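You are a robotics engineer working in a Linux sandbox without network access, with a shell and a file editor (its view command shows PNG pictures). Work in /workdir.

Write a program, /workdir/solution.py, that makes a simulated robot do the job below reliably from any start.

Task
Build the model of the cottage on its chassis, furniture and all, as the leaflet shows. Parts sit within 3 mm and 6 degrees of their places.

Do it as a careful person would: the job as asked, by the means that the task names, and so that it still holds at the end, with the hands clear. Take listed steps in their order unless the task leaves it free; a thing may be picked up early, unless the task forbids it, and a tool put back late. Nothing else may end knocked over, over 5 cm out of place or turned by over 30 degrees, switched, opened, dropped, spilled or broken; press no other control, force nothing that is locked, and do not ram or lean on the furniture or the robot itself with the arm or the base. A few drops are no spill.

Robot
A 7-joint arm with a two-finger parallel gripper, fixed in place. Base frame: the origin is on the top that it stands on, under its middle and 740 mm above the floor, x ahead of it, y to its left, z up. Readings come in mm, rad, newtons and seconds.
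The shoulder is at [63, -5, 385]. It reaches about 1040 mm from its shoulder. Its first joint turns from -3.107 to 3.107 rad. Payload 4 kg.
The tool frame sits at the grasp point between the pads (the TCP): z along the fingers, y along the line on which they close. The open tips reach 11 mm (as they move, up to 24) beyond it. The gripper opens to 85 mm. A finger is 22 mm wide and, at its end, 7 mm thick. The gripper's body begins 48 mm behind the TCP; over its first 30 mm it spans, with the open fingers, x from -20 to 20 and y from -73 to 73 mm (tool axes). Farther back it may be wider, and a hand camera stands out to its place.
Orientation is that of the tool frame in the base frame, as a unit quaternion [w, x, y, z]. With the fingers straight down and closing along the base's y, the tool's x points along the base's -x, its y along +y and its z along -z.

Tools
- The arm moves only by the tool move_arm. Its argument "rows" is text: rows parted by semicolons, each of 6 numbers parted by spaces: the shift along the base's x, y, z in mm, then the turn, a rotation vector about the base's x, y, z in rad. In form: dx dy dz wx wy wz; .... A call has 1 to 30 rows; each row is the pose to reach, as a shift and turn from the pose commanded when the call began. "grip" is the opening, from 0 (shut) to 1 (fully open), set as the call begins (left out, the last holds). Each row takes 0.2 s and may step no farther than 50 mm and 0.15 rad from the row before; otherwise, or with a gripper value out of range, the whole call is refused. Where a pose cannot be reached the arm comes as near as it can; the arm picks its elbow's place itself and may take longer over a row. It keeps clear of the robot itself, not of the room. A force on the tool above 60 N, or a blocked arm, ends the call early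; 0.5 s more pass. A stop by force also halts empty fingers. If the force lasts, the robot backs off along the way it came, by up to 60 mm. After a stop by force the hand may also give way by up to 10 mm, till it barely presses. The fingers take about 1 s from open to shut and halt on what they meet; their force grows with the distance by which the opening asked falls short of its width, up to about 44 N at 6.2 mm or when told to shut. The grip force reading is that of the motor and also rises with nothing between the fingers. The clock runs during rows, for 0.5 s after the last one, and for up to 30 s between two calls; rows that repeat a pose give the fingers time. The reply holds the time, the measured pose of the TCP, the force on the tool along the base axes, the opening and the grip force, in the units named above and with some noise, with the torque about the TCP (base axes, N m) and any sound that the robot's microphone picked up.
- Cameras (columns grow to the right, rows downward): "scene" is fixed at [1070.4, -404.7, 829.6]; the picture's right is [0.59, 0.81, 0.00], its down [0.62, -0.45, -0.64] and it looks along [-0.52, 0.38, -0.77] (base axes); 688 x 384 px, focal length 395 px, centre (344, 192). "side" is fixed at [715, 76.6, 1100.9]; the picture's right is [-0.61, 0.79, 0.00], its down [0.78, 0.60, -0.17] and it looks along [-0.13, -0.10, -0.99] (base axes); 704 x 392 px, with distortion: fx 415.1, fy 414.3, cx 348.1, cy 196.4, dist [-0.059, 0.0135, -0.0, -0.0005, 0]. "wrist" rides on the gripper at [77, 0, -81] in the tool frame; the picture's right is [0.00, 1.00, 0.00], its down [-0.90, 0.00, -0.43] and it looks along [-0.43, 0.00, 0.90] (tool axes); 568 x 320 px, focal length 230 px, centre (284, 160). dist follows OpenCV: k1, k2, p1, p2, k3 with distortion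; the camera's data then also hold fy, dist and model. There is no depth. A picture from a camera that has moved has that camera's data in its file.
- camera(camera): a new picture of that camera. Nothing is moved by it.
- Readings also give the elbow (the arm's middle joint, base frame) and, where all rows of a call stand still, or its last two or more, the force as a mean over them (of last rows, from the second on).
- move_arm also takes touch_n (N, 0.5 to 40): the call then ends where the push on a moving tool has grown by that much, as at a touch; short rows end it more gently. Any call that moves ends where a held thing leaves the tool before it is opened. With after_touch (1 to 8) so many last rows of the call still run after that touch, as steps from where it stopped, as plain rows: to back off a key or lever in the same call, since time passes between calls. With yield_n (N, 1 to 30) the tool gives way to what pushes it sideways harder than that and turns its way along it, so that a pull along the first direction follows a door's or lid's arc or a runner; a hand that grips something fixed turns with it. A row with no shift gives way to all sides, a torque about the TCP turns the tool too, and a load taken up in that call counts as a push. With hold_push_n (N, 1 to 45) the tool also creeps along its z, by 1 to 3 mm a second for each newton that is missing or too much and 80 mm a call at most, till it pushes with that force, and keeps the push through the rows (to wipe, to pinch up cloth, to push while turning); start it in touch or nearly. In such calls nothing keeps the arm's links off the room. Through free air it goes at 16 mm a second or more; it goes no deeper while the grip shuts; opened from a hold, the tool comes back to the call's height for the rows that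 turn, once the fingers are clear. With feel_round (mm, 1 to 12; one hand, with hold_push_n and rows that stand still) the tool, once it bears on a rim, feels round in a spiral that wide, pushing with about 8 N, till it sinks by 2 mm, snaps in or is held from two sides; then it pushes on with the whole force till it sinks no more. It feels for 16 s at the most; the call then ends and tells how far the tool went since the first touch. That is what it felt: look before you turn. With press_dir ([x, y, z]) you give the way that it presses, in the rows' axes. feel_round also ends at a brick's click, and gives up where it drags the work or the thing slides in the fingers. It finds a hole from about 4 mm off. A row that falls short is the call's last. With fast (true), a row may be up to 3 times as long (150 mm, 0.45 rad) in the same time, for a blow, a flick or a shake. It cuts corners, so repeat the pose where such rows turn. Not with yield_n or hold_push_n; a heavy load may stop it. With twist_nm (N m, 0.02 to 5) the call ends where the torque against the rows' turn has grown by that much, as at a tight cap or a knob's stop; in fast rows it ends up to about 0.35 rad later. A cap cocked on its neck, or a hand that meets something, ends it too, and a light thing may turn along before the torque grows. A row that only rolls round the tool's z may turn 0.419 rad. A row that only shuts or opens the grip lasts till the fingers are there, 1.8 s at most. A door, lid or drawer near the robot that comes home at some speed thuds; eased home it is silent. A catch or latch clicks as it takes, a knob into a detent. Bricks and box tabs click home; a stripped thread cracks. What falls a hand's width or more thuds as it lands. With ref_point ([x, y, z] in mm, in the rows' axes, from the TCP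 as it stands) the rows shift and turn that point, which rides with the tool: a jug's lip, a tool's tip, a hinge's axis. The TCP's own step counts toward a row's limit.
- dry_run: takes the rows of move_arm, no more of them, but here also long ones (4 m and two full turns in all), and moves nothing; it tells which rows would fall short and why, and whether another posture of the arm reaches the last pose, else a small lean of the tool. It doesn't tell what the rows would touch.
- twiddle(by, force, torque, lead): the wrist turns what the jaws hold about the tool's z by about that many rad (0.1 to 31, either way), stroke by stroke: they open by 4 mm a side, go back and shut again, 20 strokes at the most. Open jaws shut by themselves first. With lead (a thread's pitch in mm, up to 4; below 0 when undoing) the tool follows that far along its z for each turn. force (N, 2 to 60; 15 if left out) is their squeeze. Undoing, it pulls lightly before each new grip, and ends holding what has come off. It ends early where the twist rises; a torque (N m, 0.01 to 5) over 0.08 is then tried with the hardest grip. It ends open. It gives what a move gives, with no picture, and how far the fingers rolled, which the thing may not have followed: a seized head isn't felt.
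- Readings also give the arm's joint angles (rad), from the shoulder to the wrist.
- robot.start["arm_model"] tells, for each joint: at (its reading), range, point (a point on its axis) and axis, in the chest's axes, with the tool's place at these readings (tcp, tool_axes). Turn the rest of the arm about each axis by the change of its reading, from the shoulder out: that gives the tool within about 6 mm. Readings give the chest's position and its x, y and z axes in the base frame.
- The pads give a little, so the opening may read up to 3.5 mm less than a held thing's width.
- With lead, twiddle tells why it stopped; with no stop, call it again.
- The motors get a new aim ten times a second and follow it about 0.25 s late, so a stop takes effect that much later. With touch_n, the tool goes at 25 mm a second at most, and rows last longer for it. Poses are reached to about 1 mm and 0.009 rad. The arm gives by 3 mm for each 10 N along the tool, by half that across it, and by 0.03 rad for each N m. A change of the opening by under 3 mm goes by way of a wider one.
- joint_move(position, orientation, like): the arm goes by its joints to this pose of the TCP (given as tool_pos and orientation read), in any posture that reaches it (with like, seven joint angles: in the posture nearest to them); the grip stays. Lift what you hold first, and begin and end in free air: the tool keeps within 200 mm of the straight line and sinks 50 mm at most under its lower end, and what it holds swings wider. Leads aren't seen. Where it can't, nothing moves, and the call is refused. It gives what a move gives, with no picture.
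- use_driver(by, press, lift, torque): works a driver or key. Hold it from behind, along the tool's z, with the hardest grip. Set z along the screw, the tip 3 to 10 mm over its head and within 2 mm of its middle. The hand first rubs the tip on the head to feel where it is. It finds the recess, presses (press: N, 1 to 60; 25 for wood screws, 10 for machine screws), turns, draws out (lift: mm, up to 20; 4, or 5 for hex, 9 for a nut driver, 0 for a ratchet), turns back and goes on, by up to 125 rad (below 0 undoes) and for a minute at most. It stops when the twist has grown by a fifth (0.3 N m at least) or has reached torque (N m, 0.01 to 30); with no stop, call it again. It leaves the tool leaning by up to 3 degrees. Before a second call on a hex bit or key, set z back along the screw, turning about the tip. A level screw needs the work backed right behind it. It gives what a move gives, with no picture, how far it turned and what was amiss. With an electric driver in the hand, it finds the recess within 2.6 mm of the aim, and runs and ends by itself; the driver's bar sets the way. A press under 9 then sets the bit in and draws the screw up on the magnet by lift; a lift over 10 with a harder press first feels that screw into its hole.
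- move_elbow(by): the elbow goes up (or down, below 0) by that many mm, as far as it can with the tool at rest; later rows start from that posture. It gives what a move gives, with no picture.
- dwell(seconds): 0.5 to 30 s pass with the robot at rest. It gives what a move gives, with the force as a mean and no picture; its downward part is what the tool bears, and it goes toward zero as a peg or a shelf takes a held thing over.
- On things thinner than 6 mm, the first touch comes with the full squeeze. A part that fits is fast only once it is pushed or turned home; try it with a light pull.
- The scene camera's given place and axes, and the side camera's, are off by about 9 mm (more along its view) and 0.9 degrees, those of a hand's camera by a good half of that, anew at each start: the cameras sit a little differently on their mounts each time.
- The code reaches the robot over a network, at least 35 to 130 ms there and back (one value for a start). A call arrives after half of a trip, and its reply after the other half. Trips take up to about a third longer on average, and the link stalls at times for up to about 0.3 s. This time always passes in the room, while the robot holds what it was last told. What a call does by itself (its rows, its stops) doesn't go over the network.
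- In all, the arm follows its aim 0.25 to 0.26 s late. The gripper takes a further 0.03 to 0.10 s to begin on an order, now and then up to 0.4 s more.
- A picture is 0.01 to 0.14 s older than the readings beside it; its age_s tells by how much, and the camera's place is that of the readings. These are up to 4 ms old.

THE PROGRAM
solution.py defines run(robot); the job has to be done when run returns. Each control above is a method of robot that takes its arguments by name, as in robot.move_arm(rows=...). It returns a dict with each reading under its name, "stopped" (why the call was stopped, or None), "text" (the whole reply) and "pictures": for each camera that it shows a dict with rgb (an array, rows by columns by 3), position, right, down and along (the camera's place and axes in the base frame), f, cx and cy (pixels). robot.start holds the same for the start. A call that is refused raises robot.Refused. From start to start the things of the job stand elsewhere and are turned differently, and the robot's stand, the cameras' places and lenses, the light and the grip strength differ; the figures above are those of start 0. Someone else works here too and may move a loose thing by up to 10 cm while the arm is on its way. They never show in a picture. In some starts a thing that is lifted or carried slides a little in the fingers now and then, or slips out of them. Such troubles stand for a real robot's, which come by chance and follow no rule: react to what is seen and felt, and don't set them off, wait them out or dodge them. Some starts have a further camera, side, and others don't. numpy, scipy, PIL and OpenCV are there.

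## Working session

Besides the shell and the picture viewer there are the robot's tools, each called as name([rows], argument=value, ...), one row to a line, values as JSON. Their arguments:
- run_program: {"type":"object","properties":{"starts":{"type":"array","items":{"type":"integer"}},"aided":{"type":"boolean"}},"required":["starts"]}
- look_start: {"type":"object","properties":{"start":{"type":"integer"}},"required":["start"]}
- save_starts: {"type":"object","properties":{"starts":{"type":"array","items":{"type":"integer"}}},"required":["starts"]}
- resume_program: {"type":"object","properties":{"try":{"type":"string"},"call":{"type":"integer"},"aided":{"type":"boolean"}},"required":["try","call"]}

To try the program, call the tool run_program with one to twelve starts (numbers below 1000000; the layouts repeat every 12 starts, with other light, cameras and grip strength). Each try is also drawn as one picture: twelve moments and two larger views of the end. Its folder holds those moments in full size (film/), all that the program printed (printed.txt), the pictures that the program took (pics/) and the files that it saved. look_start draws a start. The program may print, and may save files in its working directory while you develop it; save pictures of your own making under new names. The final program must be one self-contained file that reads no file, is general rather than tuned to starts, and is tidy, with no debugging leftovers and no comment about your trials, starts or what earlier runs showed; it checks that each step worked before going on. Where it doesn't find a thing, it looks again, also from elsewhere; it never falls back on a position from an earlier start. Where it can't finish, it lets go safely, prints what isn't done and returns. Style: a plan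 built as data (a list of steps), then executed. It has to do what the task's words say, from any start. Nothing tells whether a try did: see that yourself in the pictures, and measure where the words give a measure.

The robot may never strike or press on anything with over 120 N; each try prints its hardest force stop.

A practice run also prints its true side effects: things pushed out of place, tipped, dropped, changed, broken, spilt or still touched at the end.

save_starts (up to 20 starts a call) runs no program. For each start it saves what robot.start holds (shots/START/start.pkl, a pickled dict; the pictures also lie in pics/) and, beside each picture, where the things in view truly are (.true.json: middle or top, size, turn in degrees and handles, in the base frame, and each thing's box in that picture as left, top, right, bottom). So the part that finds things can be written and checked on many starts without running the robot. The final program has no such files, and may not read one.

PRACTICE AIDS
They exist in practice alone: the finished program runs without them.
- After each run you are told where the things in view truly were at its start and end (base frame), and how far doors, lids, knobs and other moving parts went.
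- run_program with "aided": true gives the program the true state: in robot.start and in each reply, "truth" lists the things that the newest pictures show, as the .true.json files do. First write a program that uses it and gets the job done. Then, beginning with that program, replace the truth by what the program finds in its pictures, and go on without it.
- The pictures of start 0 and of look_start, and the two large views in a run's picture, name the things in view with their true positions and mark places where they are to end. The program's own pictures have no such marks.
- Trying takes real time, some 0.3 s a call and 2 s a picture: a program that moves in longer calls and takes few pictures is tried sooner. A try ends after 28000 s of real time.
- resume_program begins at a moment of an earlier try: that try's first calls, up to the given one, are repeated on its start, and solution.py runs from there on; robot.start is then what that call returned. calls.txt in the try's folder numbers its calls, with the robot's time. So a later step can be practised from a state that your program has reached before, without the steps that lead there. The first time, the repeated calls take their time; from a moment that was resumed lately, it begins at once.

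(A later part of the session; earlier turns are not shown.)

```bash
cd /workdir; cat src/s9_builder.py
```

```text
# ---------------------------------------------------------------- building

DOWNWARD = [0, 0, -1]
ATTEMPTS = 22
ROUNDS = 3


def seated(body, goal):
    """Whether a part is at its goal pose: down all round, and neither aside nor askew."""
    rise = (apply(body.pose, body.shape.corners) - apply(goal, body.shape.corners))[:, 2]
    aside = np.linalg.norm((body.middle - apply(goal, body.shape.middle))[:2])
    return rise.mean() < 2 and rise.max() < 3.5 and aside < 2.7 and gap(body.pose, goal)[1] < 5


class Builder(Site):
    """Carries out the steps of the plan."""

    def __init__(self, robot):
        super().__init__(robot)
        self.misses = []

    def owner(self, name):
        """The name of the thing that a part stands in, or its own."""
        return next((key for key, thing in self.things.items() if name in thing.riders), name)

    def part(self, name):
        thing = self.things[self.owner(name)]
        return thing.rider(name) if name in thing.riders else thing.whole()

    def goals(self, step):
        return [Body(step.kind.shape, T) for T in twins(self.house.pose @ flat(*step.place), step.kind.symmetry)]

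    def planner(self, step, part):
        return Planner(self.arm, step.kind, part, self.goals(step), self.bodies(step.name), self.table, self.misses)

    def in_place(self, step):
        """Whether a loose part turns out to sit in its place; then it counts as built in."""
        for goal in self.goals(step):
            if seated(self.part(step.name), goal.pose):
                del self.things[step.name]
                self.house.riders[step.name] = Body(goal.shape, inverse(self.house.pose) @ goal.pose)
                return True
        return False

    def approach(self, step):
        """Hover over the part as it is now seen; gives the carry planned for it, or None if there is no hold to be had."""
        for _ in range(4):
            before = self.part(step.name)
            carry = self.planner(step, before).plan()
            if not carry:
                return None
            trace("plan", lean_of(carry.hold.grasp(before)), lean_of(carry.goal @ carry.hold.tool), carry.hold.width, carry.hold.skew, carry.lift[-1], carry.relay, carry.goal[2, 2])  # dev
            self.arm.set_fingers(carry.hold.wide)
            self.travel(backed(carry.hold.grasp(before), HOVER))
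            if not self.sight(self.owner(step.name), self.look()):
                self.relocate(self.owner(step.name))
                if max(gap(self.part(step.name).pose, before.pose)) < 4:
                    self.travel(backed(carry.hold.grasp(before), HOVER))
            if max(gap(self.part(step.name).pose, before.pose)) < 4:
                return carry
        raise Trouble("it does not stay where it is seen")

    def lose(self, step, last):
        """Strike a part from the things whose place is known."""
        owner, self.arm.lost = self.owner(step.name), last
        if owner == step.name:
            del self.things[owner]
        else:
            del self.things[owner].riders[step.name]
            self.things[owner].symmetry = 1

    def take(self, step, carry):
        """Grip the part and lift it free."""
        arm, hold, owner, part = self.arm, carry.hold, self.owner(step.name), self.part(step.name)
        grasp = hold.grasp(part)
        for T in (backed(grasp, 28), grasp):
            if not arm.go(T, touch_n=8):
                break
            arm.settle()
        if gap(arm.now, grasp)[0] < 4:
            arm.set_fingers(0)
        trace("grip", six(arm.now, grasp), arm.opening, hold.width)  # dev
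        if abs(arm.opening - hold.width) > 3.5:
            arm.set_fingers(hold.wide)
            arm.go(backed(arm.aim, HOVER), step=15)
            self.relocate(owner)
            if max(gap(self.part(step.name).pose, part.pose)) < 2.5:
                self.misses.append(grasp)
                if len(self.misses) % 2 == 0:
                    self.lose(step, part.pose)
            raise Trouble("the fingers did not close on it")
        self.hold, arm.held_width = hold, arm.opening
        arm.held = Body(part.shape, hold.centred(inverse(arm.now) @ hold.aligned(part)))
        self.lose(step, part.pose)
        first, *later = [shifted(arm.aim, by) for by in carry.lift]
        if not arm.follow(line(arm.aim, first, 5) + through(first, *later)):
            raise Trouble("it does not come free")

    def tool_for(self, T, rise=0.0, shift=(0, 0, 0)):
        """The tool pose that puts the held part at a pose, or above and beside it (along the chassis' axes)."""
        return shifted(raised(T, rise), self.house.pose[:3, :3] @ shift) @ inverse(self.arm.held.pose)

    def height_over(self, T):
        return self.load(self.arm.now).pose[2, 3] - T[2, 3]

    def let_go(self):
        arm = self.arm
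        arm.held = None
        arm.follow([arm.aim] * 2, opening=self.hold.loose)
        arm.go(backed(arm.aim, HOVER), step=15)
        arm.settle(8)

    def put_down(self, step, stop):
        """Stand the held part on the table."""
        arm = self.arm
        self.travel(self.tool_for(stop, 45))
        self.look()
        arm.settle()
        arm.follow(line(arm.aim, self.tool_for(stop, 14), 8) + line(self.tool_for(stop, 14), self.tool_for(stop, -4), 2), touch_n=4)
        trace("put", six(self.load(arm.now).pose, stop), bool(arm.reply["stopped"]))  # dev
        if self.height_over(stop) > 20:
            arm.go(raised(arm.aim, 40))
            raise Trouble("something is in the way on the table")
        self.things[step.name] = Thing(step.kind.shape, stop, step.kind.symmetry)
        self.let_go()

    def set_aside(self, step):
        """Stand the held part on the table, so that it can be taken afresh."""
        stop = self.planner(step, self.load(self.arm.now)).stop_for(self.hold)
        if stop is None:
            raise Trouble("there is no room to put it down")
        self.put_down(step, stop)

    def line_up(self, step, place):
        """Bring the held part to just above its place, by sight of both."""
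        arm, house = self.arm, self.house
        low = step.depth + 12
        high = max(house.whole().shape.high[2] + 16 - place[2, 3], low + 5)
        for _ in range(3):
            before = house.pose
            self.travel(self.tool_for(house.pose @ place, high, np.add(step.aside, step.peek)))
            if not self.sight("chassis", self.look()):
                self.relocate("chassis")
                if not self.planner(step, self.load(arm.now)).room_to_leave(Body(step.kind.shape, house.pose @ place), self.hold):
                    raise Trouble("this hold no longer suits its place")
                if max(gap(house.pose, before)) > 3:
                    continue
                self.travel(self.tool_for(house.pose @ place, high, step.aside))
            over, near = [self.tool_for(house.pose @ place, rise, step.aside) for rise in (high, low)]
            arm.go(over)
            if arm.go(near, touch_n=8) and self.sight("chassis", self.look(), 0.2, 60):
                arm.go(self.tool_for(house.pose @ place, low - 2))
                arm.settle()
                return
            trace("TROUBLE no way down")  # dev
            arm.go(over, step=15)
        raise Trouble("the way down to its place is not clear")

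    def seat(self, step, goal):
        """Lower the part into its place, and feel for that where it stops short; False if it stays on the rim."""
        arm = self.arm
        arm.follow(line(arm.aim, self.tool_for(goal, -2), 2), touch_n=4)
        first = self.height_over(goal)
        trace("down", six(self.load(arm.now).pose, goal), bool(arm.reply["stopped"]))  # dev
        arm.follow([arm.aim] * 4, hold_push_n=12, press_dir=DOWNWARD, **({"feel_round": 2.5} if first > 1.8 else {}))
        trace("push", six(self.load(arm.now).pose, goal), arm.reply["text"].split("\n")[-1][-130:] if first > 1.8 else "")  # dev
        last = self.height_over(goal)
        return last < step.depth - 4 or first - last > step.depth - 2

    def inspect(self, step, place):
        """Look at the part that was let go, from above and from the side, and note whether it sits in its place."""
        shape, views = step.kind.shape, [self.look()]
        self.house.riders[step.name] = Body(shape, place)
        self.sight("chassis", views[0])
        goal, others = self.house.pose @ place, self.bodies(step.name)
        centre = goal @ pose(shape.middle)
        starts = [(0, 0), (5, 0), (step.depth, 0)] + ([(5, 4), (5, -4)] if shape.high[0] > 40 else [])
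        starts = [raised(centre @ pose(rot=about("y", tilt)), rise) @ pose(-shape.middle) for rise, tilt in starts]
        for yaws, enough in (((90, 65, 115, 270, 245, 295), 0.45), ((30, 150, 210, 330), 0.3)):
            views += self.look_at(apply(centre, (0, 0, 0.6 * shape.middle[2])), 250, yaw_of(goal) + np.array(yaws), 20)
            fits = [fit(views, Body(shape, T), others, (1, 1, 3, 2, 3, 1.5), centre) for T in starts]
            best = max(fits, key=lambda found: found.share + 0.08 * seated(Body(shape, found.pose), goal))
            trace("sits", np.array([f.share for f in fits]), best.count, six(best.pose, goal), seated(Body(shape, best.pose), goal), len(views), "true", truth_off(Body(shape, goal), goal))  # dev
            if best.share > enough and seated(Body(shape, best.pose), goal):
                return
        self.lose(step, goal)
        if best.share > 0.45:
            self.things[step.name] = Thing(shape, best.pose, step.kind.symmetry)
        raise Trouble("it does not sit in its place")

    def insert(self, step, place):
        self.line_up(step, place)
        if not self.seat(step, self.house.pose @ place):
            self.arm.go(raised(self.arm.aim, 20), shifted(raised(self.arm.aim, 25), self.house.pose[:3, :3] @ step.aside), step=5)
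            raise Trouble("it does not go into its place")
        self.let_go()
        self.inspect(step, place)

    def draw(self, shove):
        """Feel for the top of a part, and draw it along with a light push on it."""
        arm, above = self.arm, raised(shove.start, 6)
        arm.follow(line(arm.aim, above, 4) + line(above, raised(shove.start, -4), 2), touch_n=3)
        trace("pressed", arm.now[:3, 3] - shove.start[:3, 3], bool(arm.reply["stopped"]))  # dev
        for aim in line(shove.start, shifted(shove.start, shove.shift), 25):
            start = arm.aim
            free = arm.follow([start] * 2 + line(start, at_height(aim, start[2, 3]), 5), hold_push_n=6, press_dir=DOWNWARD)
            trace("dragged", arm.now[:3, 3] - shove.start[:3, 3], np.array(arm.reply["ft_force"]), arm.reply["stopped"])  # dev
            if not free or np.hypot(*arm.reply["ft_force"][:2]) > 12 or start[2, 3] - arm.now[2, 3] > 14:
                break

    def shove(self, step):
        """Slide a part that offers no hold into the open, with the shut fingers."""
        arm, part = self.arm, self.part(step.name)
        shove = self.planner(step, part).shove()
        if shove is None:
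            keep_state(self, step.name, None)  # dev
            raise Stuck("there is no way to take hold of it")
        trace("shove", shove.bearing, shove.start[:3, 3], lean_of(shove.start), shove.shift)  # dev
        self.misses.append(flat(*part.middle[:2], 0, np.degrees(np.arctan2(*shove.shift[1::-1]))))
        arm.set_fingers(0)
        self.travel(backed(shove.start, HOVER))
        if arm.go(backed(shove.start, 15), touch_n=4):
            arm.settle()
            if shove.bearing:
                self.draw(shove)
            elif arm.go(shove.start, step=4, touch_n=4):
                arm.go(shifted(shove.start, shove.shift), step=5, touch_n=8)
                trace("pushed", arm.now[:3, 3] - shove.start[:3, 3], arm.reply["stopped"])  # dev
        self.lose(step, shifted(part.pose, (arm.now - shove.start)[:3, 3] * (1, 1, 0)))
        arm.go(backed(arm.aim, 20), step=5)

    def move(self, step):
        """Bring the part one stage on: into its place, to a stop on the table from which that is easier, or into the open."""
        carry = self.approach(step)
        if not carry:
            return self.shove(step)
        place = inverse(self.house.pose) @ carry.goal
        self.take(step, carry)
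        if carry.relay:
            self.put_down(step, carry.goal)
        else:
            self.insert(step, place)

    def recover(self, step):
        """Find a part that has slipped from the fingers; it may have fallen right into its place."""
        arm = self.arm
        trace("FALLEN", arm.now[:3, 3])  # dev
        arm.go(backed(arm.aim, 40), step=15)
        arm.go(arm.lifted(arm.aim, 200), step=20, opening=FULL_OPENING)
        self.find_fallen(step.name, Thing(step.kind.shape, arm.lost, step.kind.symmetry))

    def carry_out(self, step):
        """Bring one part into its place, from whatever state the last attempt has left it in."""
        trace("=====", step.name, self.arm.reply["time_s"], time.process_time())  # dev
        self.misses = []
        for _ in range(ATTEMPTS):
            checkpoint(self, step)  # dev
            try:
                if self.arm.held:
                    self.set_aside(step)
                elif self.owner(step.name) not in self.things:
                    self.recover(step)
                elif not self.in_place(step):
                    self.move(step)
            except Stuck:
                raise
            except (Trouble, ValueError, self.arm.robot.Refused) as trouble:
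                print(f"{step.name}: {trouble}; trying again")
                trace("TROUBLE", trouble)  # dev
                if not isinstance(trouble, Trouble): import traceback; trace("TROUBLE CRASH", traceback.format_exc()[-600:].replace("\n", "|"))  # dev
                if "nowhere" in str(trouble): return give_up(self, step)  # dev
            except Exception: import traceback; trace("TROUBLE CRASH", traceback.format_exc()[-600:].replace("\n", "|")); return give_up(self, step)  # dev
            if self.owner(step.name) == "chassis":
                return
        return give_up(self, step)  # dev
        raise Trouble(f"the {step.name} would not go into its place")

    def build(self, left):
        """Work off a list of steps; a part that is stuck waits for the others of its stage, and is then looked at anew."""
        put_off = collections.Counter()
        while left:
            step = left[0]
            if put_off[step.name]:
                self.lose(step, self.part(step.name).pose)
            try:
                self.carry_out(step)
            except Stuck as trouble:
                trace("TROUBLE", trouble)  # dev
                put_off[step.name] += 1
                if put_off[step.name] == ROUNDS - 1: give_up(self, left.pop(0)); continue  # dev
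                if put_off[step.name] == ROUNDS:
                    raise Trouble(f"{step.name}: {trouble}") from None
                left.insert(sum(other.stage == step.stage for other in left), step)
            left.pop(0)

    def withdraw(self):
        """Lower anything still held until it bears on something, let go of it, and raise the hand clear."""
        arm = self.arm
        with contextlib.suppress(Trouble):
            if arm.held:
                arm.go(raised(arm.aim, -self.load(arm.aim).bounds[0][2] - 3), step=10, touch_n=4)
                self.let_go()
        arm.go(arm.lifted(arm.aim, SAFE_HEIGHT))


def run(robot):
    global REC  # dev
    robot = REC = Recorder(robot)  # dev
    watchdog(95)  # dev
    builder, left = Builder(robot), list(PLAN)
    try:
        left = resume(builder) or left  # dev
        if RESUME: builder.find_chassis = builder.find_leaflet = builder.find_parts = lambda: None  # dev
        builder.find_chassis()
        builder.find_leaflet()
        builder.find_parts()
        builder.build(left)
    except (Trouble, ValueError, robot.Refused) as trouble:
        print(f"Stopped: {trouble}. Not in place: {', '.join(step.name for step in left)}.")
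    builder.withdraw()
    trace("END", len(left), builder.arm.reply["time_s"], time.process_time())  # dev
```

```bash
cd /workdir; cat src/s8_site.py
```

```text
# ---------------------------------------------------------------- getting about and keeping track

FAIR, SURE = 0.5, 0.8
SAFE_HEIGHT = 320.0
LOAD_HEIGHT = 44.0
UNCALIBRATED = (15, 15, 8, 1, 1, 3)


def vantage(target, yaw, tilt, distance):
    """The tool pose from which the hand's camera looks at a point."""
    R = about("z", yaw) @ about("y", -tilt) @ DOWN
    return pose(target - R @ MOUNT[:3, 2] * distance - R @ MOUNT[:3, 3], R)


def eye_of(T):
    return (T @ MOUNT)[:3, 3]


def in_sight(T, points):
    """Which points the hand's camera shows well from a tool pose, past the fingers."""
    q = apply(inverse(T @ MOUNT), points)
    across, down = np.abs(q[:, 0]) / q[:, 2].clip(1), q[:, 1] / q[:, 2].clip(1)
    return (across < 1.12) & (np.abs(down) < 0.58) & ((down < 0.1) | (across < 0.2)) & (np.linalg.norm(q, axis=1) < 460)


def glimpse_chassis(view, area):
    """The best fit of the chassis in one view of a camera that is not yet calibrated."""
    hints = outlines([Canvas(view, CHASSIS)], CHASSIS, np.eye(4), area, 1, 3)
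    fits = [fit([view], Body(CHASSIS, T), slack=UNCALIBRATED, radii=(8, 5, 3, 2)) for _, T in hints]
    return max(fits, key=lambda found: found.share)


class Site:
    """The things on the table as last seen, and the arm that moves among them, no lower than least_height."""

    def __init__(self, robot):
        self.arm = Arm(robot)
        self.things = {"robot": Thing(ROBOT_STAND, np.eye(4))}
        self.least_height = SAFE_HEIGHT - 40
        self.table = None
        self.hold = None

    @property
    def house(self):
        return self.things["chassis"]

    @property
    def bench(self):
        return Area(self.house.pose, (-600, 640), (-340, 220))

    def bodies(self, *without):
        return [body for name, thing in self.things.items() if name not in without for body in thing.pieces(*without)]

    def load(self, T):
        return Body(self.arm.held.shape, T @ self.arm.held.pose)

    def movers(self, T):
        return [Body(hand(round(self.arm.opening)), T)] + ([self.load(T)] if self.arm.held else [])

    def fly(self, T):
        """Go to a tool pose over what stands on the table; a load goes slowly, and no higher than it must."""
        arm, bodies = self.arm, self.bodies()
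        least, step = (LOAD_HEIGHT, 20) if arm.held else (self.least_height, 40)
        way = [arm.aim, *arm.swing(arm.aim, T, step)]
        if arm.held:
            way[1:-1] = [at_height(P, min(arm.aim[2, 3], T[2, 3])) for P in way[1:-1]]

        def clear_height(P):
            P = arm.lifted(P, P[2, 3] + least - room(self.movers(P), []))
            while P[2, 3] < 440 and room(self.movers(P), bodies) < 20:
                P = arm.lifted(P, P[2, 3] + 10)
            return P[2, 3]
        needs, index = np.array([clear_height(P) for P in way]), np.arange(len(way))
        heights = (needs - step * (np.abs(index - index[:, None]) - 1).clip(0)).max(1)
        way = [arm.lifted(P, height) for P, height in zip(way, heights)]
        arrived = arm.follow(through(arm.aim, way[0], step=step) + way[1:] + through(way[-1], T, step=step) + [T] * 2)
        return arrived or not arm.reply["stopped"] and max(gap(arm.now, T)) < 8

    def right_wrist(self):
        """Turn back a wrist that has come out of a lean upside down; high up and nearly straight, that takes little room."""
        arm = self.arm
        trace("wrist", arm.angles)  # dev
        x, y, _ = self.house.pose[:3, 3] - arm.shoulder
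        bearing, roll = np.arctan2(y, x), np.copysign(np.pi / 2, -arm.angles[6])
        self.fly(arm.unpolar([np.degrees(bearing), 350, 420, 0, -0.65, np.degrees(roll)]))
        arm.take_posture(np.array([bearing, 0.15, 0, 1.86, 0, 0.5, roll]))
        trace("wrist", arm.angles)  # dev

    def travel(self, T):
        """Go to a tool pose with the arm in a good posture."""
        arm = self.arm
        arm.raise_elbow()
        if abs(arm.angles[4]) > 1.8 and arm.angles[5] < -0.2 and "chassis" in self.things:
            self.right_wrist()
        if not self.fly(T):
            raise Trouble("the arm was held up on its way")
        arm.settle(8)

    def look(self):
        """A view from the hand; a held part that has slid between the pads is followed in it."""
        view = self.arm.look()
        if "leaflet" in self.things:
            view.cover(self.things["leaflet"].whole())
        if self.arm.held:
            part, tool = self.load(view.carrier), view.carrier
            kept = fit([view], part, slack=(0.3, 0.5, 0.3, 0.3, 0.3, 0.3), frame=tool, radii=(2, 1.5))
            slid = fit([view], part, slack=(3, 0.5, 5, 0.3, 5, 0.3), frame=tool, radii=(12, 6, 3, 1.5))
            trace("hold", kept.share, slid.share, slid.count, six(inverse(tool) @ slid.pose @ inverse(self.arm.held.pose), np.eye(4)), "true", truth_off(part, tool))  # dev
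            if slid.share > kept.share + 0.25:
                self.arm.held = Body(part.shape, self.hold.centred(inverse(tool) @ slid.pose))
            view.cover(self.load(tool))
        return view

    def look_at(self, target, distance, yaws=range(0, 360, 30), tilt=0):
        """A list with one view of a point, from the handiest of these headings; empty if none is open."""
        arm, bodies = self.arm, self.bodies()
        spots = [(vantage(target, yaw, other, distance), abs(other - tilt)) for other in (0, 20, -20, 35) for yaw in yaws]
        spots = [(len(arm.swing(arm.aim, T)) + 2 * off, T) for T, off in spots
                 if arm.reaches(T) and abs(arm.polar(T)[5]) < 165]
        screens = [body for body in bodies if body.distance(target[None])[0] > 1]
        for _, T in sorted(spots, key=lambda spot: spot[0]):
            if room(self.movers(T), bodies) > 25 and not any(body.hides(eye_of(T), target[None])[0] for body in screens):
                self.travel(T)
                return [self.look()]
        return []

    def look_round(self, spot, distance, count):
        """Views from several sides of what lies at a spot, on top of whatever is known to stand there."""
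        column = spot * (1, 1, 0) + np.array([(x, y, z) for x, y, _ in lattice(10, 10) for z in range(15, 170, 5)])
        taken = np.any([body.distance(column) < 0 for body in self.bodies("robot", "leaflet")], axis=0)
        target = np.r_[spot[:2], column[taken, 2].max(initial=15) + 10]
        first = yaw_of(self.arm.aim[:3, :3] @ DOWN)
        return [view for yaw in np.linspace(first, first + 360, count, endpoint=False)
                for view in self.look_at(target, distance, yaw + np.array([0, 20, -20, 40, -40]), 10)]

    def survey(self, area, height=230):
        """Views that together show an area twice over, as far as it can be seen."""
        arm, bodies, points = self.arm, self.bodies(), area.points(40, 15)
        points = points[np.linalg.norm(points - arm.shoulder * (1, 1, 0), axis=1) < 920]
        spots = [self.house.pose @ pose((x, y, height), about("z", yaw) @ about("y", -tilt) @ DOWN) for x, y, yaw, tilt
                 in itertools.product(range(-500, 601, 100), range(-300, 61, 90), range(0, 360, 45), (0, 15))]
        spots = [T for T in spots if arm.reaches(T) and abs(arm.polar(T)[5]) < 165]
        eyes, shown = np.array([eye_of(T) for T in spots]), np.array([in_sight(T, points) for T in spots])
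        need, chosen, views = np.full(len(points), 2), [], []
        while len(chosen) < 10 and (gains := shown @ (need * (need + 1) / 2)).max() >= 8:
            best = gains.argmax()
            if room(self.movers(spots[best]), bodies) > 25:
                chosen.append(spots[best])
                hidden = np.any([body.hides(eyes[best], points) for body in bodies], axis=0)
                need = np.maximum(need - (shown[best] & ~hidden), 0)
                shown[np.linalg.norm(eyes - eyes[best], axis=1) < 100] = False
            shown[best] = False
        while chosen:
            self.travel(chosen.pop(int(np.argmin([len(arm.swing(arm.aim, T)) for T in chosen]))))
            views.append(self.look())
        return views

    def locate(self, name, thing, area, views):
        """Find a thing in an area, with closer looks at the best matches while there is doubt; False if not there."""
        shape, others = thing.whole().shape, self.bodies(name)
        finds = search(views, shape, area, others, thing.symmetry)
        for turn in (0, 180, 90, None) if finds else ():
            best = max(finds, key=lambda find: find.score)
            rival = max((find.score for find in finds
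                         if max(gap(nearest_twin(find.pose, thing.symmetry, best.pose), best.pose)) > 12), default=0)
            trace("locate", name, best.paints, best.edges, rival, best.pose[:3, 3], yaw_of(best.pose), len(views))  # dev
            if best.edges > FAIR and best.score > (rival + 0.05 if turn is None else max(rival + 0.2, SURE)):
                thing.pose = nearest_twin(best.pose, thing.symmetry, thing.pose)
                self.things[name] = thing
                return True
            if turn is not None:
                middle = apply(best.pose, shape.middle)
                views += self.look_at(middle, 200 + shape.radius, yaw_of(views[-1].carrier) + turn + np.arange(-60, 61, 30))
                finds = [find for find in finds if np.linalg.norm(apply(find.pose, shape.middle) - middle) > 30]
                finds += search(views, shape, around(middle, 30), others, thing.symmetry) or [Find(best.pose, 0, 0)]
        return False

    def relocate(self, name):
        """Find a thing that a view did not show where it was: by a better look, close by, then all over the bench."""
        thing = self.things[name]
        body = thing.whole()
        if any(self.sight(name, view, 0.55, 0) for view in self.look_at(body.middle, 200 + body.shape.radius)):
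            return
        near = around(body.middle, 150)
        if thing.pose[2, 2] > 0.999 and thing.pose[2, 3] < 1 and self.locate(name, thing, near, self.survey(near, 250)):
            return
        if name in HOLDERS or name == "chassis":
            if not self.locate(name, thing, self.bench, self.survey(self.bench, 290)):
                raise Trouble(f"the {name} is nowhere to be seen")
        else:
            self.find_fallen(name, thing)

    def find_fallen(self, name, thing):
        """Find a part that may lie any way up, from its last known pose outward."""
        self.things.pop(name, None)
        shape, last, others = thing.shape, thing.whole().middle, self.bodies()
        farther = [(last + by, 140) for by in lattice(240, 240) if by.any() and self.table.within(last + by) > -90]
        step = next(step for step in PLAN if step.name == name)
        hints = [self.house.pose @ flat(*step.place)]
        hints += [self.things[step.holder].pose @ flat(*step.slot)] if step.holder else []
        views, finds = [], []
        for spot, reach in [(last, 40), (last, 140), *sorted(farther, key=lambda tile: -self.table.within(tile[0]))]:
            if reach == 40 or spot is not last:
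                views = self.look_round(spot, 290, 6)
            for find in search_fallen(views, shape, spot, reach, others, hints)[:1]:
                middle = apply(find.pose, shape.middle)
                trace("fallen", reach, find.paints, find.edges, middle, len(views))  # dev
                if find.edges > 0.3 and all(np.linalg.norm(apply(other.pose, shape.middle) - middle) > 5 for other in finds):
                    views += self.look_round(middle, 170 + shape.radius, 3)
                    finds += search_fallen(views, shape, middle, 15, others, hints)
            best = max(finds, key=lambda find: find.score, default=Find(thing.pose, 0, 0))
            trace("best", best.paints, best.edges, apply(best.pose, shape.middle), len(views))  # dev
            if best.score - best.paints / 2 > (0.7 if reach == 40 else FAIR):
                likely = [find.pose for find in finds if find.score > best.score - 0.06]
                T = min(likely, key=lambda T: sum(gap(nearest_twin(T, thing.symmetry, thing.pose), at_height(thing.pose, T[2, 3]))))
                self.things[name] = Thing(shape, laid_flat(views, Body(shape, T), others), thing.symmetry)
                trace("FOUND", apply(T, shape.middle), lean_of(T @ pose(rot=DOWN)), six(self.things[name].pose, T), "true", truth_off(Body(shape, T), np.eye(4)))  # dev
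                keep_state(self, name, last)  # dev
                return
        raise Trouble(f"the {name} is nowhere to be seen")

    def sight(self, name, view, least=0.4, too_few=30):
        """Bring a thing's pose up to date with a view; False if enough of it should show, but too little does."""
        thing = self.things[name]
        body = thing.whole()
        found = fit([view], body, self.bodies(name), frame=pose(body.middle), radii=(6, 3, 1.5))
        trace("sight", name, found.share, found.count, 0.0, six(found.pose, thing.pose))  # dev
        if found.share > max(least, 0.4):
            thing.pose = found.pose
        return found.share > least or found.count < too_few

    def find_chassis(self):
        """Find the chassis and calibrate the hand's camera on it."""
        arm = self.arm
        home = arm.lifted(arm.aim, SAFE_HEIGHT)
        arm.go(home)
        view = arm.look_from_outside()
        for turn in range(0, 420, 60):
            score, hint = outlines([Canvas(view, CHASSIS)], CHASSIS, np.eye(4), around(arm.shoulder, 850), 1, 1)[0]
            trace("hint", score, hint[:3, 3], yaw_of(hint))  # dev
            if score > 0.3 and self.calibrate_at(hint[:3, 3]):
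                return
            self.travel(turned(raised(home, 60), turn, home[:3, 3]))
            view = arm.look()
        raise Trouble("the chassis is nowhere to be seen")

    def calibrate_at(self, spot):
        views = self.look_at(spot + (0, 0, DECK), 400)
        fits = [glimpse_chassis(view, around(spot, 160)) for view in views]
        trace("confirm", np.array([found.share for found in fits]))  # dev
        if not fits or fits[0].share < 0.5:
            return False
        rough, self.least_height = flat(*fits[0].pose[:2, 3], 0, yaw_of(fits[0].pose)), 150
        self.arm.out_of_bounds = [Body(BEHIND_BENCH, rough)]
        for x, yaw, distance in ((-40, 0, 270), (90, 90, 230), (100, 180, 270), (-30, 270, 290)):
            views += self.look_at(apply(rough, (x, 0, DECK)), distance, yaw_of(rough) + yaw + np.array([0, 25, -25]))
        fits += [glimpse_chassis(view, around(apply(rough, CHASSIS.middle), 50)) for view in views[1:]]
        good = [(view, found.pose) for view, found in zip(views, fits) if found.share > 0.65]
        trace("cal", np.array([found.share for found in fits]))  # dev
        self.least_height = SAFE_HEIGHT - 40
        if len(good) >= 4:
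            views, guesses = zip(*good)
            found = calibrate(views, CHASSIS, guesses)
            trace("calibrated", found.share, found.pose[:3, 3], yaw_of(found.pose), six(self.arm.lens.mount, MOUNT))  # dev
            if found.share > 0.75:
                self.things["chassis"] = Thing(CHASSIS, found.pose)
                balance(views, found.pose)
                return True
        self.arm.lens.mount, self.arm.out_of_bounds = MOUNT, []
        return False

    def find_leaflet(self):
        """Find the leaflet behind the chassis; until then the arm travels high enough to pass over it."""
        house = self.house.pose
        for x in (40, -120, 200):
            for view in self.look_at(apply(house, (x, 150, 0)), 480, yaw_of(house) + np.array([90, 60, 120])):
                score, T = match_print(view, [house @ flat(0, 250, 0, yaw) for yaw in range(-30, 31, 6)], lattice(300, 15))
                score, T = match_print(view, [T @ flat(0, 0, 0, yaw) for yaw in range(-6, 7, 2)], lattice(30, 5))
                trace("leaflet", score, (inverse(house) @ T)[:3, 3], yaw_of(inverse(house) @ T))  # dev
                if score > 0.62:
                    self.things["leaflet"], self.least_height = Thing(LEAFLET, T), 105
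                    return

    def find_parts(self):
        """Find the loose parts and the holders, the plainest first; those not found are sought again from other heights."""
        waiting = {step.name: Thing(step.kind.shape, np.eye(4), step.kind.symmetry) for step in PLAN}
        for name, (shape, symmetry) in HOLDERS.items():
            riders = {step.name: Body(step.kind.shape, flat(*step.slot)) for step in PLAN if step.holder == name}
            waiting[name] = Thing(shape, np.eye(4), symmetry, riders)
        missing = SEARCH_ORDER
        for height in (230, 290, 200):
            views = self.survey(self.bench, height)
            missing = [name for name in missing if not self.locate(name, waiting[name], self.bench, views)]
            if not missing:
                break
        else:
            raise Trouble("not found: " + ", ".join(missing))
        kit = self.bodies("robot", "leaflet")
        self.table = Table(Area(self.house.pose, (-650, 700), (-450, 220)), views, kit, self.bodies(*SEARCH_ORDER, "chassis"))
```

```bash
cd /workdir; cat src/s6_arm.py; cat src/s5b_fallen.py
```

```text
# ---------------------------------------------------------------- the arm

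FULL_OPENING = 85.0
STRETCH = (256.0, 724.0)


def line(A, B, step=40.0, turning=7.5):
    """Poses along the straight way from A to B, without A."""
    mm, degrees = gap(A, B)
    count = int(np.ceil(max(mm / step, degrees / turning, 1)))
    turn = rotvec(B[:3, :3] @ A[:3, :3].T)
    return [pose(A[:3, 3] + (B[:3, 3] - A[:3, 3]) * t, rotation(turn * t) @ A[:3, :3])
            for t in np.arange(1, count + 1) / count]


def through(*poses, step=40.0):
    return [T for A, B in zip(poses, poses[1:]) if max(gap(A, B)) > 1e-3 for T in line(A, B, step)]


class Arm:
    """The arm with its hand and camera; aim is the pose last commanded, held a body in the tool frame, and lost the
    pose at which a part last left the fingers."""

    def __init__(self, robot):
        self.robot, self.reply = robot, robot.start
        self.aim, self.exact = self.now, False
        self.held, self.held_width, self.lost = None, 0.0, None
        self.lens, self.out_of_bounds = Lens(MOUNT), []
        model = robot.start["arm_model"]
        joints = np.array(model["point"]) + robot.start["chest position"]
        self.shoulder = np.r_[joints[0, :2], joints[1, 2]]
        self.hand = np.linalg.norm(np.subtract(model["tcp"], model["point"][5]))
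        self.upper, self.fore = [np.linalg.norm(joints[i + 2] - joints[i]) for i in (1, 3)]

    @property
    def now(self):
        w, x, y, z = self.reply["orientation"]
        return pose(self.reply["tool_pos"], Rotation.from_quat([x, y, z, w]).as_matrix())

    @property
    def opening(self):
        return float(self.reply["grip_width"])

    @property
    def angles(self):
        return np.array(self.reply["joint angles"], float)

    def polar(self, T):
        """A tool pose as the wrist's bearing and radius, the TCP's height, the lean (two angles) and the roll."""
        wrist = T[:3, 3] - self.hand * T[:3, 2] - self.shoulder
        bearing = np.degrees(np.arctan2(wrist[1], wrist[0]))
        R = about("z", -bearing) @ T[:3, :3]
        lean = unit(np.cross([0, 0, -1], R[:, 2])) * np.arccos(np.clip(-R[2, 2], -1, 1))
        roll = wrap(180 + yaw_of(rotation(-lean) @ R @ DOWN))
        return np.array([bearing, np.hypot(*wrist[:2]), T[2, 3], lean[0], lean[1], roll])

    def unpolar(self, values):
        """The tool pose for such values, drawn in or pushed out to where the wrist can be."""
        bearing, radius, height, lean_x, lean_y, roll = values
        R = about("z", bearing) @ rotation([lean_x, lean_y, 0]) @ about("z", roll - 180) @ DOWN
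        level = height - self.hand * R[2, 2] - self.shoulder[2]
        radius = np.clip(radius, *np.sqrt(np.maximum(np.square(STRETCH) - level ** 2, 150 ** 2)))
        return at_height(pose(self.shoulder + about("z", bearing)[:, 0] * radius + self.hand * R[:, 2], R), height)

    def reaches(self, T):
        """Whether the stretch of the arm and the place and bend of the wrist stay inside their bounds."""
        wrist = T[:3, 3] - self.hand * T[:3, 2] - self.shoulder
        stretch, radius = np.linalg.norm(wrist), np.hypot(*wrist[:2])
        if not STRETCH[0] < stretch < STRETCH[1] or any(
                zone.distance(np.array([wrist + self.shoulder]))[0] < 0 for zone in self.out_of_bounds):
            return False
        rise = np.arctan2(wrist[2], radius) - np.arccos((self.fore ** 2 + stretch ** 2 - self.upper ** 2)
                                                        / (2 * self.fore * stretch))
        forearm = np.r_[np.cos(rise) * wrist[:2] / radius, np.sin(rise)]
        bend = np.degrees(np.arccos(np.clip(forearm @ T[:3, 2], -1, 1)))
        return bend < 110

    def swing(self, A, B, step=40.0):
        """Poses on the way from A to B that goes round the shoulder and keeps the last joint in range."""
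        a, b = self.polar(A), self.polar(B)
        fine = [self.unpolar(a + (b - a) * t) for t in np.linspace(0, 1, 11)]
        mm, degrees = np.max([gap(P, Q) for P, Q in zip(fine, fine[1:])], axis=0) * 10
        count = int(np.ceil(max(mm / step, degrees / 7.5, 1)))
        return [self.unpolar(a + (b - a) * t) for t in np.arange(1, count) / count] + [B]

    def lifted(self, T, height):
        return T if T[2, 3] >= height else self.unpolar(self.polar(at_height(T, height)))

    def rows(self, poses):
        steps = [np.r_[T[:3, 3] - self.aim[:3, 3], rotvec(T[:3, :3] @ self.aim[:3, :3].T)] for T in poses]
        return ";".join(" ".join(f"{value:.5f}" for value in step) for step in steps)

    def note(self, reply):
        self.reply = reply
        if self.held and (abs(self.opening - self.held_width) > 3 or "left the tool" in (reply["stopped"] or "")):
            self.held, self.lost, self.aim, self.exact = None, self.now @ self.held.pose, self.now, False
            raise Trouble("it slipped from the fingers")

    def follow(self, poses, opening=None, **options):
        """Move through the poses; False if the arm stopped early or fell short."""
        if opening is not None:
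            options["grip"] = float(np.clip(opening / FULL_OPENING, 0, 1))
        poses = [T for A, B in zip([self.aim, *poses], poses) for T in line(A, B, 48, 8.4)]
        for first in range(0, len(poses), 28):
            batch = poses[first:first + 28]
            self.note(self.robot.move_arm(rows=self.rows(batch), **options))
            short = self.reply["stopped"] or "out of reach" in self.reply["text"]
            if short and not {"touch_n", "feel_round"} & set(options): trace("SHORT", self.reply["stopped"] or [l for l in self.reply["text"].split("\n") if "out of reach" in l])  # dev
            if short or "hold_push_n" in options:
                self.aim, self.exact = self.now, False
                return not short
            self.aim = batch[-1]
        return True

    def go(self, *poses, step=40.0, **options):
        """Move along straight lines and come to rest."""
        return self.follow(through(self.aim, *poses, step=step) + [poses[-1]] * 2, **options)

    def set_fingers(self, opening):
        self.follow([self.aim], opening=opening)

    def take_posture(self, angles):
        """Go onto the aim by the joints, in the posture nearest to these angles."""
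        x, y, z, w = Rotation.from_matrix(self.aim[:3, :3]).as_quat().tolist()
        with contextlib.suppress(self.robot.Refused):
            self.note(self.robot.joint_move(position=self.aim[:3, 3].tolist(), orientation=[w, x, y, z], like=angles.tolist()))
            self.exact = True

    def settle(self, within=0.8):
        """In free air, a move by the joints ends closer than rows do, also after a move by feel."""
        if not self.exact or gap(self.now, self.aim)[0] > within:
            self.take_posture(self.angles)

    def raise_elbow(self):
        """Bring the elbow back up where a leaning tool has swung it aside."""
        if abs((self.reply["elbow"] - self.shoulder) @ about("z", self.polar(self.now)[0])[:, 1]) > 130:
            trace("elbow", (self.reply["elbow"] - self.shoulder) @ about("z", self.polar(self.now)[0])[:, 1])  # dev
            self.note(self.robot.move_elbow(by=300))
            self.aim, self.exact = self.now, False

    def look(self):
        picture = self.robot.camera(camera="wrist")["pictures"]["wrist"]
        carrier = pose(self.reply["tool_pos"], camera_pose(picture)[:3, :3] @ MOUNT[:3, :3].T)
        return View(picture, self.lens, carrier, Body(fingers(round(self.opening)), carrier))

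    def look_from_outside(self):
        picture = self.robot.camera(camera="scene")["pictures"]["scene"]
        return View(picture, Lens(camera_pose(picture)), np.eye(4), Body(hand(round(self.opening)), self.now))

# ---------------------------------------------------------------- finding a part that may lie any way up

LOOSE = (5, 5, 5, 8, 8, 8)
QUARTER_TURNS = Rotation.create_group("O").as_matrix()


def products(v, twice=1):
    """The six products of the components of vectors; with twice=2, as they count in a quadratic form."""
    return np.float32(np.concatenate([v * v, twice * v * np.roll(v, 1, -1)], -1))


class DeepCanvas(Canvas):
    """A view as evidence for a shape that may lie on the other bodies, or in front of them."""

    def __init__(self, view, shape, others):
        super().__init__(view, shape)
        rays, faces = view.all_rays(), np.zeros(self.free.shape, np.float32)
        self.depth = np.full(self.free.shape, 1e4, np.float32)
        for n, body in enumerate(others):
            mask = np.ones_like(self.free)
            view.blot(mask, body)
            at = np.nonzero(mask == 0)
            depth, face = body.shape.cast(body.local(view.eye), rays[at] @ body.pose[:3, :3])
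            faces[at] = np.where(depth < self.depth[at], 1000 * n + face + 1, faces[at])
            self.depth[at] = np.minimum(depth, self.depth[at])
        self.foreseen = cv2.morphologyEx(faces, cv2.MORPH_GRADIENT, np.ones((3, 3), np.uint8)) > 0

    def shows(self, points):
        ahead = np.linalg.norm(points - self.view.eye, axis=1) < lookup(self.depth, self.view.pixels(points)) + 3
        return super().shows(points) * ahead

    def new_edges(self, blur):
        """For each pixel a quadratic form of a direction, 1 along an edge and -1 across it, and a weight; edges count
        where no other body explains them, and most beside the shape's paints."""
        normals, strength = self.view.edge_planes()
        painted = cv2.dilate(cv2.blur(-self.layers[..., -1], (3, 3)), np.ones((7, 7), np.uint8))
        strength *= ~self.foreseen * np.interp(painted, (-0.9, 0), (0.3, 1))
        weight = np.float32(self.free * np.where(self.foreseen, 0.3, 1))[..., None]
        forms = (products(np.cross(self.view.all_rays(), normals)) - products(normals)) * np.float32(strength)[..., None]
        return cv2.GaussianBlur(np.dstack([forms * weight, weight]), (0, 0), blur)


class EdgeField:
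    """A block of space in cells, each with how well the views agree on an edge through it, for any direction."""

    def __init__(self, canvases, shape, others, spot, reach):
        self.shape, self.cell = shape, 1.5 + shape.radius / 45
        self.origin = np.r_[spot[:2] - reach, -2 * self.cell]
        count, levels = int(2 * reach / self.cell), int((180 + shape.radius / 4) / self.cell)
        self.places = np.float32(np.indices((levels, count, count))[::-1].transpose(1, 2, 3, 0) * self.cell + self.origin)
        total = np.zeros((levels, count, count, 7), np.float32)
        for canvas in canvases:
            view = canvas.view
            edges = canvas.new_edges(max(0.4 * self.cell * view.focal / np.linalg.norm(view.eye - spot * (1, 1, 0)), 0.6))
            for layer, places in zip(total[:int((view.eye[2] - 60) / self.cell)], self.places):
                found, depth = [view.warp(image, pose(places[0, 0]), self.cell, (count, count)) for image in (edges, canvas.depth)]
                layer += found * (np.linalg.norm(places - np.float32(view.eye), axis=-1) < depth + 3)[..., None]
        self.forms = total[..., :6] / (total[..., 6:] + 0.8) * (total[..., 6:] / 2 - 0.4).clip(0, 1)
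        self.room = np.min([self.places[..., 2], *[body.distance(self.places.reshape(-1, 3)).reshape(total.shape[:3])
                                                   for body in others]], axis=0)
        self.forms[self.room < -self.cell] = (-0.5, -0.5, -0.5, 0, 0, 0)
        outer = np.flatnonzero(shape.distance(shape.points) > -0.1)
        picks = outer[np.linspace(0, len(outer) - 1, 70).astype(int)]
        self.points, self.tangents = np.float32(shape.points[picks] - shape.middle), np.float32(shape.tangents[picks])

    def along(self, points, tangents):
        """The mean evidence for sets of points with edges through them in these directions."""
        cells = ((points - np.float32(self.origin)) / np.float32(self.cell) + np.float32(0.5)).astype(np.int32)
        index = np.ravel_multi_index(np.moveaxis(cells, -1, 0)[::-1], self.room.shape, mode="clip")
        return np.einsum("...k,...k", self.forms.reshape(-1, 6).take(index, 0), products(tangents, 2)).mean(-1)

    def rate(self, middles, turns, every=1):
        turns = np.ascontiguousarray(turns.swapaxes(-1, -2), np.float32)
        return self.along(np.float32(middles)[..., None, :] + self.points[::every] @ turns, self.tangents[::every] @ turns)

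    def lines(self, count):
        """Points and directions of the clearest edges that run through free space."""
        strength = np.linalg.norm(self.forms, axis=-1) * (self.room > 2) * (self.room < min(2 * self.shape.radius, 85))
        peaks = np.r_[0, np.flatnonzero(strength >= ndimage.maximum_filter(strength, 5).clip(1e-6))]
        points = self.places.reshape(-1, 3)[peaks[np.argsort(-strength.ravel()[peaks])[:25 * count]]]
        k = np.arange(900) + 0.5
        ways = np.c_[np.sqrt(1 - (k / 900) ** 2)[:, None] * np.c_[np.cos(2.4 * k), np.sin(2.4 * k)], k / 900]
        steps = np.float32(np.linspace(-1, 1, 11)[:, None] * (3 + self.shape.radius / 3) * ways[:, None])
        scores = np.array([self.along(point + steps, ways[:, None]) for point in points])
        best, found = scores.max(1), []
        for _ in range(min(count, len(points))):
            point, way = points[best.argmax()], ways[scores[best.argmax()].argmax()]
            found.append((point, way))
            best[np.linalg.norm(np.cross(points - point, way), axis=1) < 1.5 * self.cell] -= 0.08
            best[np.linalg.norm(points - point, axis=1) < self.shape.radius] -= 0.02
            best[(points == point).all(1)] = -np.inf
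        return found

    def guesses(self):
        """Middles and turns that lay one of the shape's edges on one of the clearest lines, the best for each line."""
        def onto(way):
            return Rotation.align_vectors([way], [(0, 0, 1)])[0].as_matrix()
        rolls = np.array([about("z", roll) @ about("x", over) for roll in range(0, 360, 10) for over in (0, 180)])
        rolled = np.array([rolls @ onto(tangent).T for tangent in self.tangents]).reshape(-1, 3, 3)
        anchors = np.einsum("nij,nj->ni", rolled, self.points.repeat(len(rolls), 0))
        for point, way in self.lines(80):
            middles, turns = point - anchors @ onto(way).T, onto(way) @ rolled
            better = np.argsort(-self.rate(middles, turns, 3))[:300]
            best = better[np.argsort(-self.rate(middles[better], turns[better]))[:4]]
            yield from zip(middles[best], turns[best])

    def climb(self, guesses):
        """Improve the guesses by small trial steps; gives scores with poses, the best first, without doubles."""
        middles, turns = map(np.array, zip(*guesses))
        each, chance = np.arange(len(middles)), np.random.default_rng(0)
        for size in np.geomspace(2, 0.3, 14) * self.cell:
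            steps = chance.normal(size=(30, 6)) * size * (np.arange(30) > 0)[:, None] * (chance.random((30, 6)) < 0.4)
            middles = middles[:, None] + steps[:, :3] @ turns.swapaxes(1, 2)
            turns = turns[:, None] @ Rotation.from_rotvec(1.5 * steps[:, 3:] / self.shape.radius).as_matrix()
            scores = self.rate(middles, turns)
            best = scores.argmax(1)
            middles, turns = middles[each, best], turns[each, best]
        new = np.ones(len(middles), bool)
        for k in np.argsort(-scores.max(1)):
            if new[k]:
                yield scores[k].max(), pose(middles[k], turns[k]) @ pose(-self.shape.middle)
                new &= (np.abs(middles - middles[k]) + 35 * np.abs(turns - turns[k]).sum(2)).max(1) > 5


def vacant(body, others, slack):
    """Whether a body would neither cut into anything there nor take up the space of another."""
    inner = apply(body.pose, body.shape.inner)
    return room([body], others) > -slack and all((other.distance(inner) < -1).mean() < slack / 25 for other in others)


def borne(body, others, slack):
    """Whether what a body touches lies all round its middle."""
    contacts = [body.cloud[body.cloud[:, 2] < slack]]
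    for other in others:
        if body.clearance(other) < slack:
            contacts += [body.cloud[other.distance(body.cloud) < slack], other.cloud[body.distance(other.cloud) < slack]]
    levers = (np.vstack(contacts) - body.middle) @ np.array([about("z", yaw)[0] for yaw in range(0, 360, 30)]).T
    return levers.max(0, initial=-np.inf).min() > -2 * slack


def search_fallen(views, shape, spot, reach, others, hints=()):
    """The best matches for a shape within reach of a spot or at the hinted poses; if nothing bears it, that is doubted."""
    if len(views) < 2:
        return []
    canvases = [DeepCanvas(view, shape, others) for view in views]
    space = EdgeField(canvases, shape, others, spot, reach + shape.radius)

    def settled(guesses, count):
        rough, finds = [], []
        for score, T in space.climb(guesses):
            body = Body(shape, T)
            if len(rough) < 70 and vacant(body, others, 7):
                near = best_views(canvases, body, 4, 5)
                paints, shown = agreement(near, body)
                rough.append((3 * score + paints + min(shown, 2) + 0.4 * borne(body, others, 7), near, body))
        for _, near, body in sorted(rough, key=lambda item: -item[0])[:count]:
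            find = settle(near, body, others, LOOSE, 1.8)
            if vacant(Body(shape, find.pose), others, 3.5):
                finds.append(replace(find, doubt=0 if borne(Body(shape, find.pose), others, 3.5) else 0.15))
        return sorted(finds, key=lambda find: -find.score)

    finds = settled(space.guesses(), 12)
    for body in [Body(shape, T) for T in hints]:
        find = settle(best_views(canvases, body, 4, 5), body, others, (1, 1, 2, 2, 2, 2), 1.8)
        finds += [find] * bool(vacant(Body(shape, find.pose), others, 3.5))
    finds.sort(key=lambda find: -find.score)
    for find in finds[:1]:
        shifts = np.vstack([np.zeros(3), 8 * np.eye(3), -8 * np.eye(3)])
        finds += settled([(middle, find.pose[:3, :3] @ turn) for turn in QUARTER_TURNS
                          for middle in apply(find.pose, shape.middle + shifts)], 16)
    for find in sorted(finds, key=lambda find: -find.score)[:1]:
        near = best_views(canvases, Body(shape, find.pose), 4, 5)
        for axis, centre in itertools.product("xyz", (pose(shape.middle), pose(shape.middle + (0, 0, TAB / 2)))):
            twin = settle(near, Body(shape, find.pose @ centre @ pose(rot=about(axis, 180)) @ inverse(centre)), others, LOOSE, 1.8)
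            finds += [replace(twin, doubt=find.doubt)] * bool(vacant(Body(shape, twin.pose), others, 3.5))
    return sorted(finds, key=lambda find: -find.score)


def laid_flat(views, body, others):
    """A fitted pose set right on the table or another level surface, if the body all but lies there with a whole face."""
    normals = ConvexHull(body.cloud).equations[:, :3]
    down = normals[normals[:, 2].argmin()]
    T = pose(body.middle, Rotation.align_vectors([(0, 0, -1)], [down])[0].as_matrix()) @ shifted(body.pose, -body.middle)
    level = ground(body.middle + lattice(4, 8), others).max()
    laid = Body(body.shape, raised(T, level - Body(body.shape, T).bounds[0][2]))
    if down[2] > -0.99 or abs(laid.middle[2] - body.middle[2]) > 2.5 or room([laid], others) < -1.5:
        return body.pose
    return fit(views, laid, others, frame=pose(laid.middle), radii=(2.5, 1.5)).pose
```

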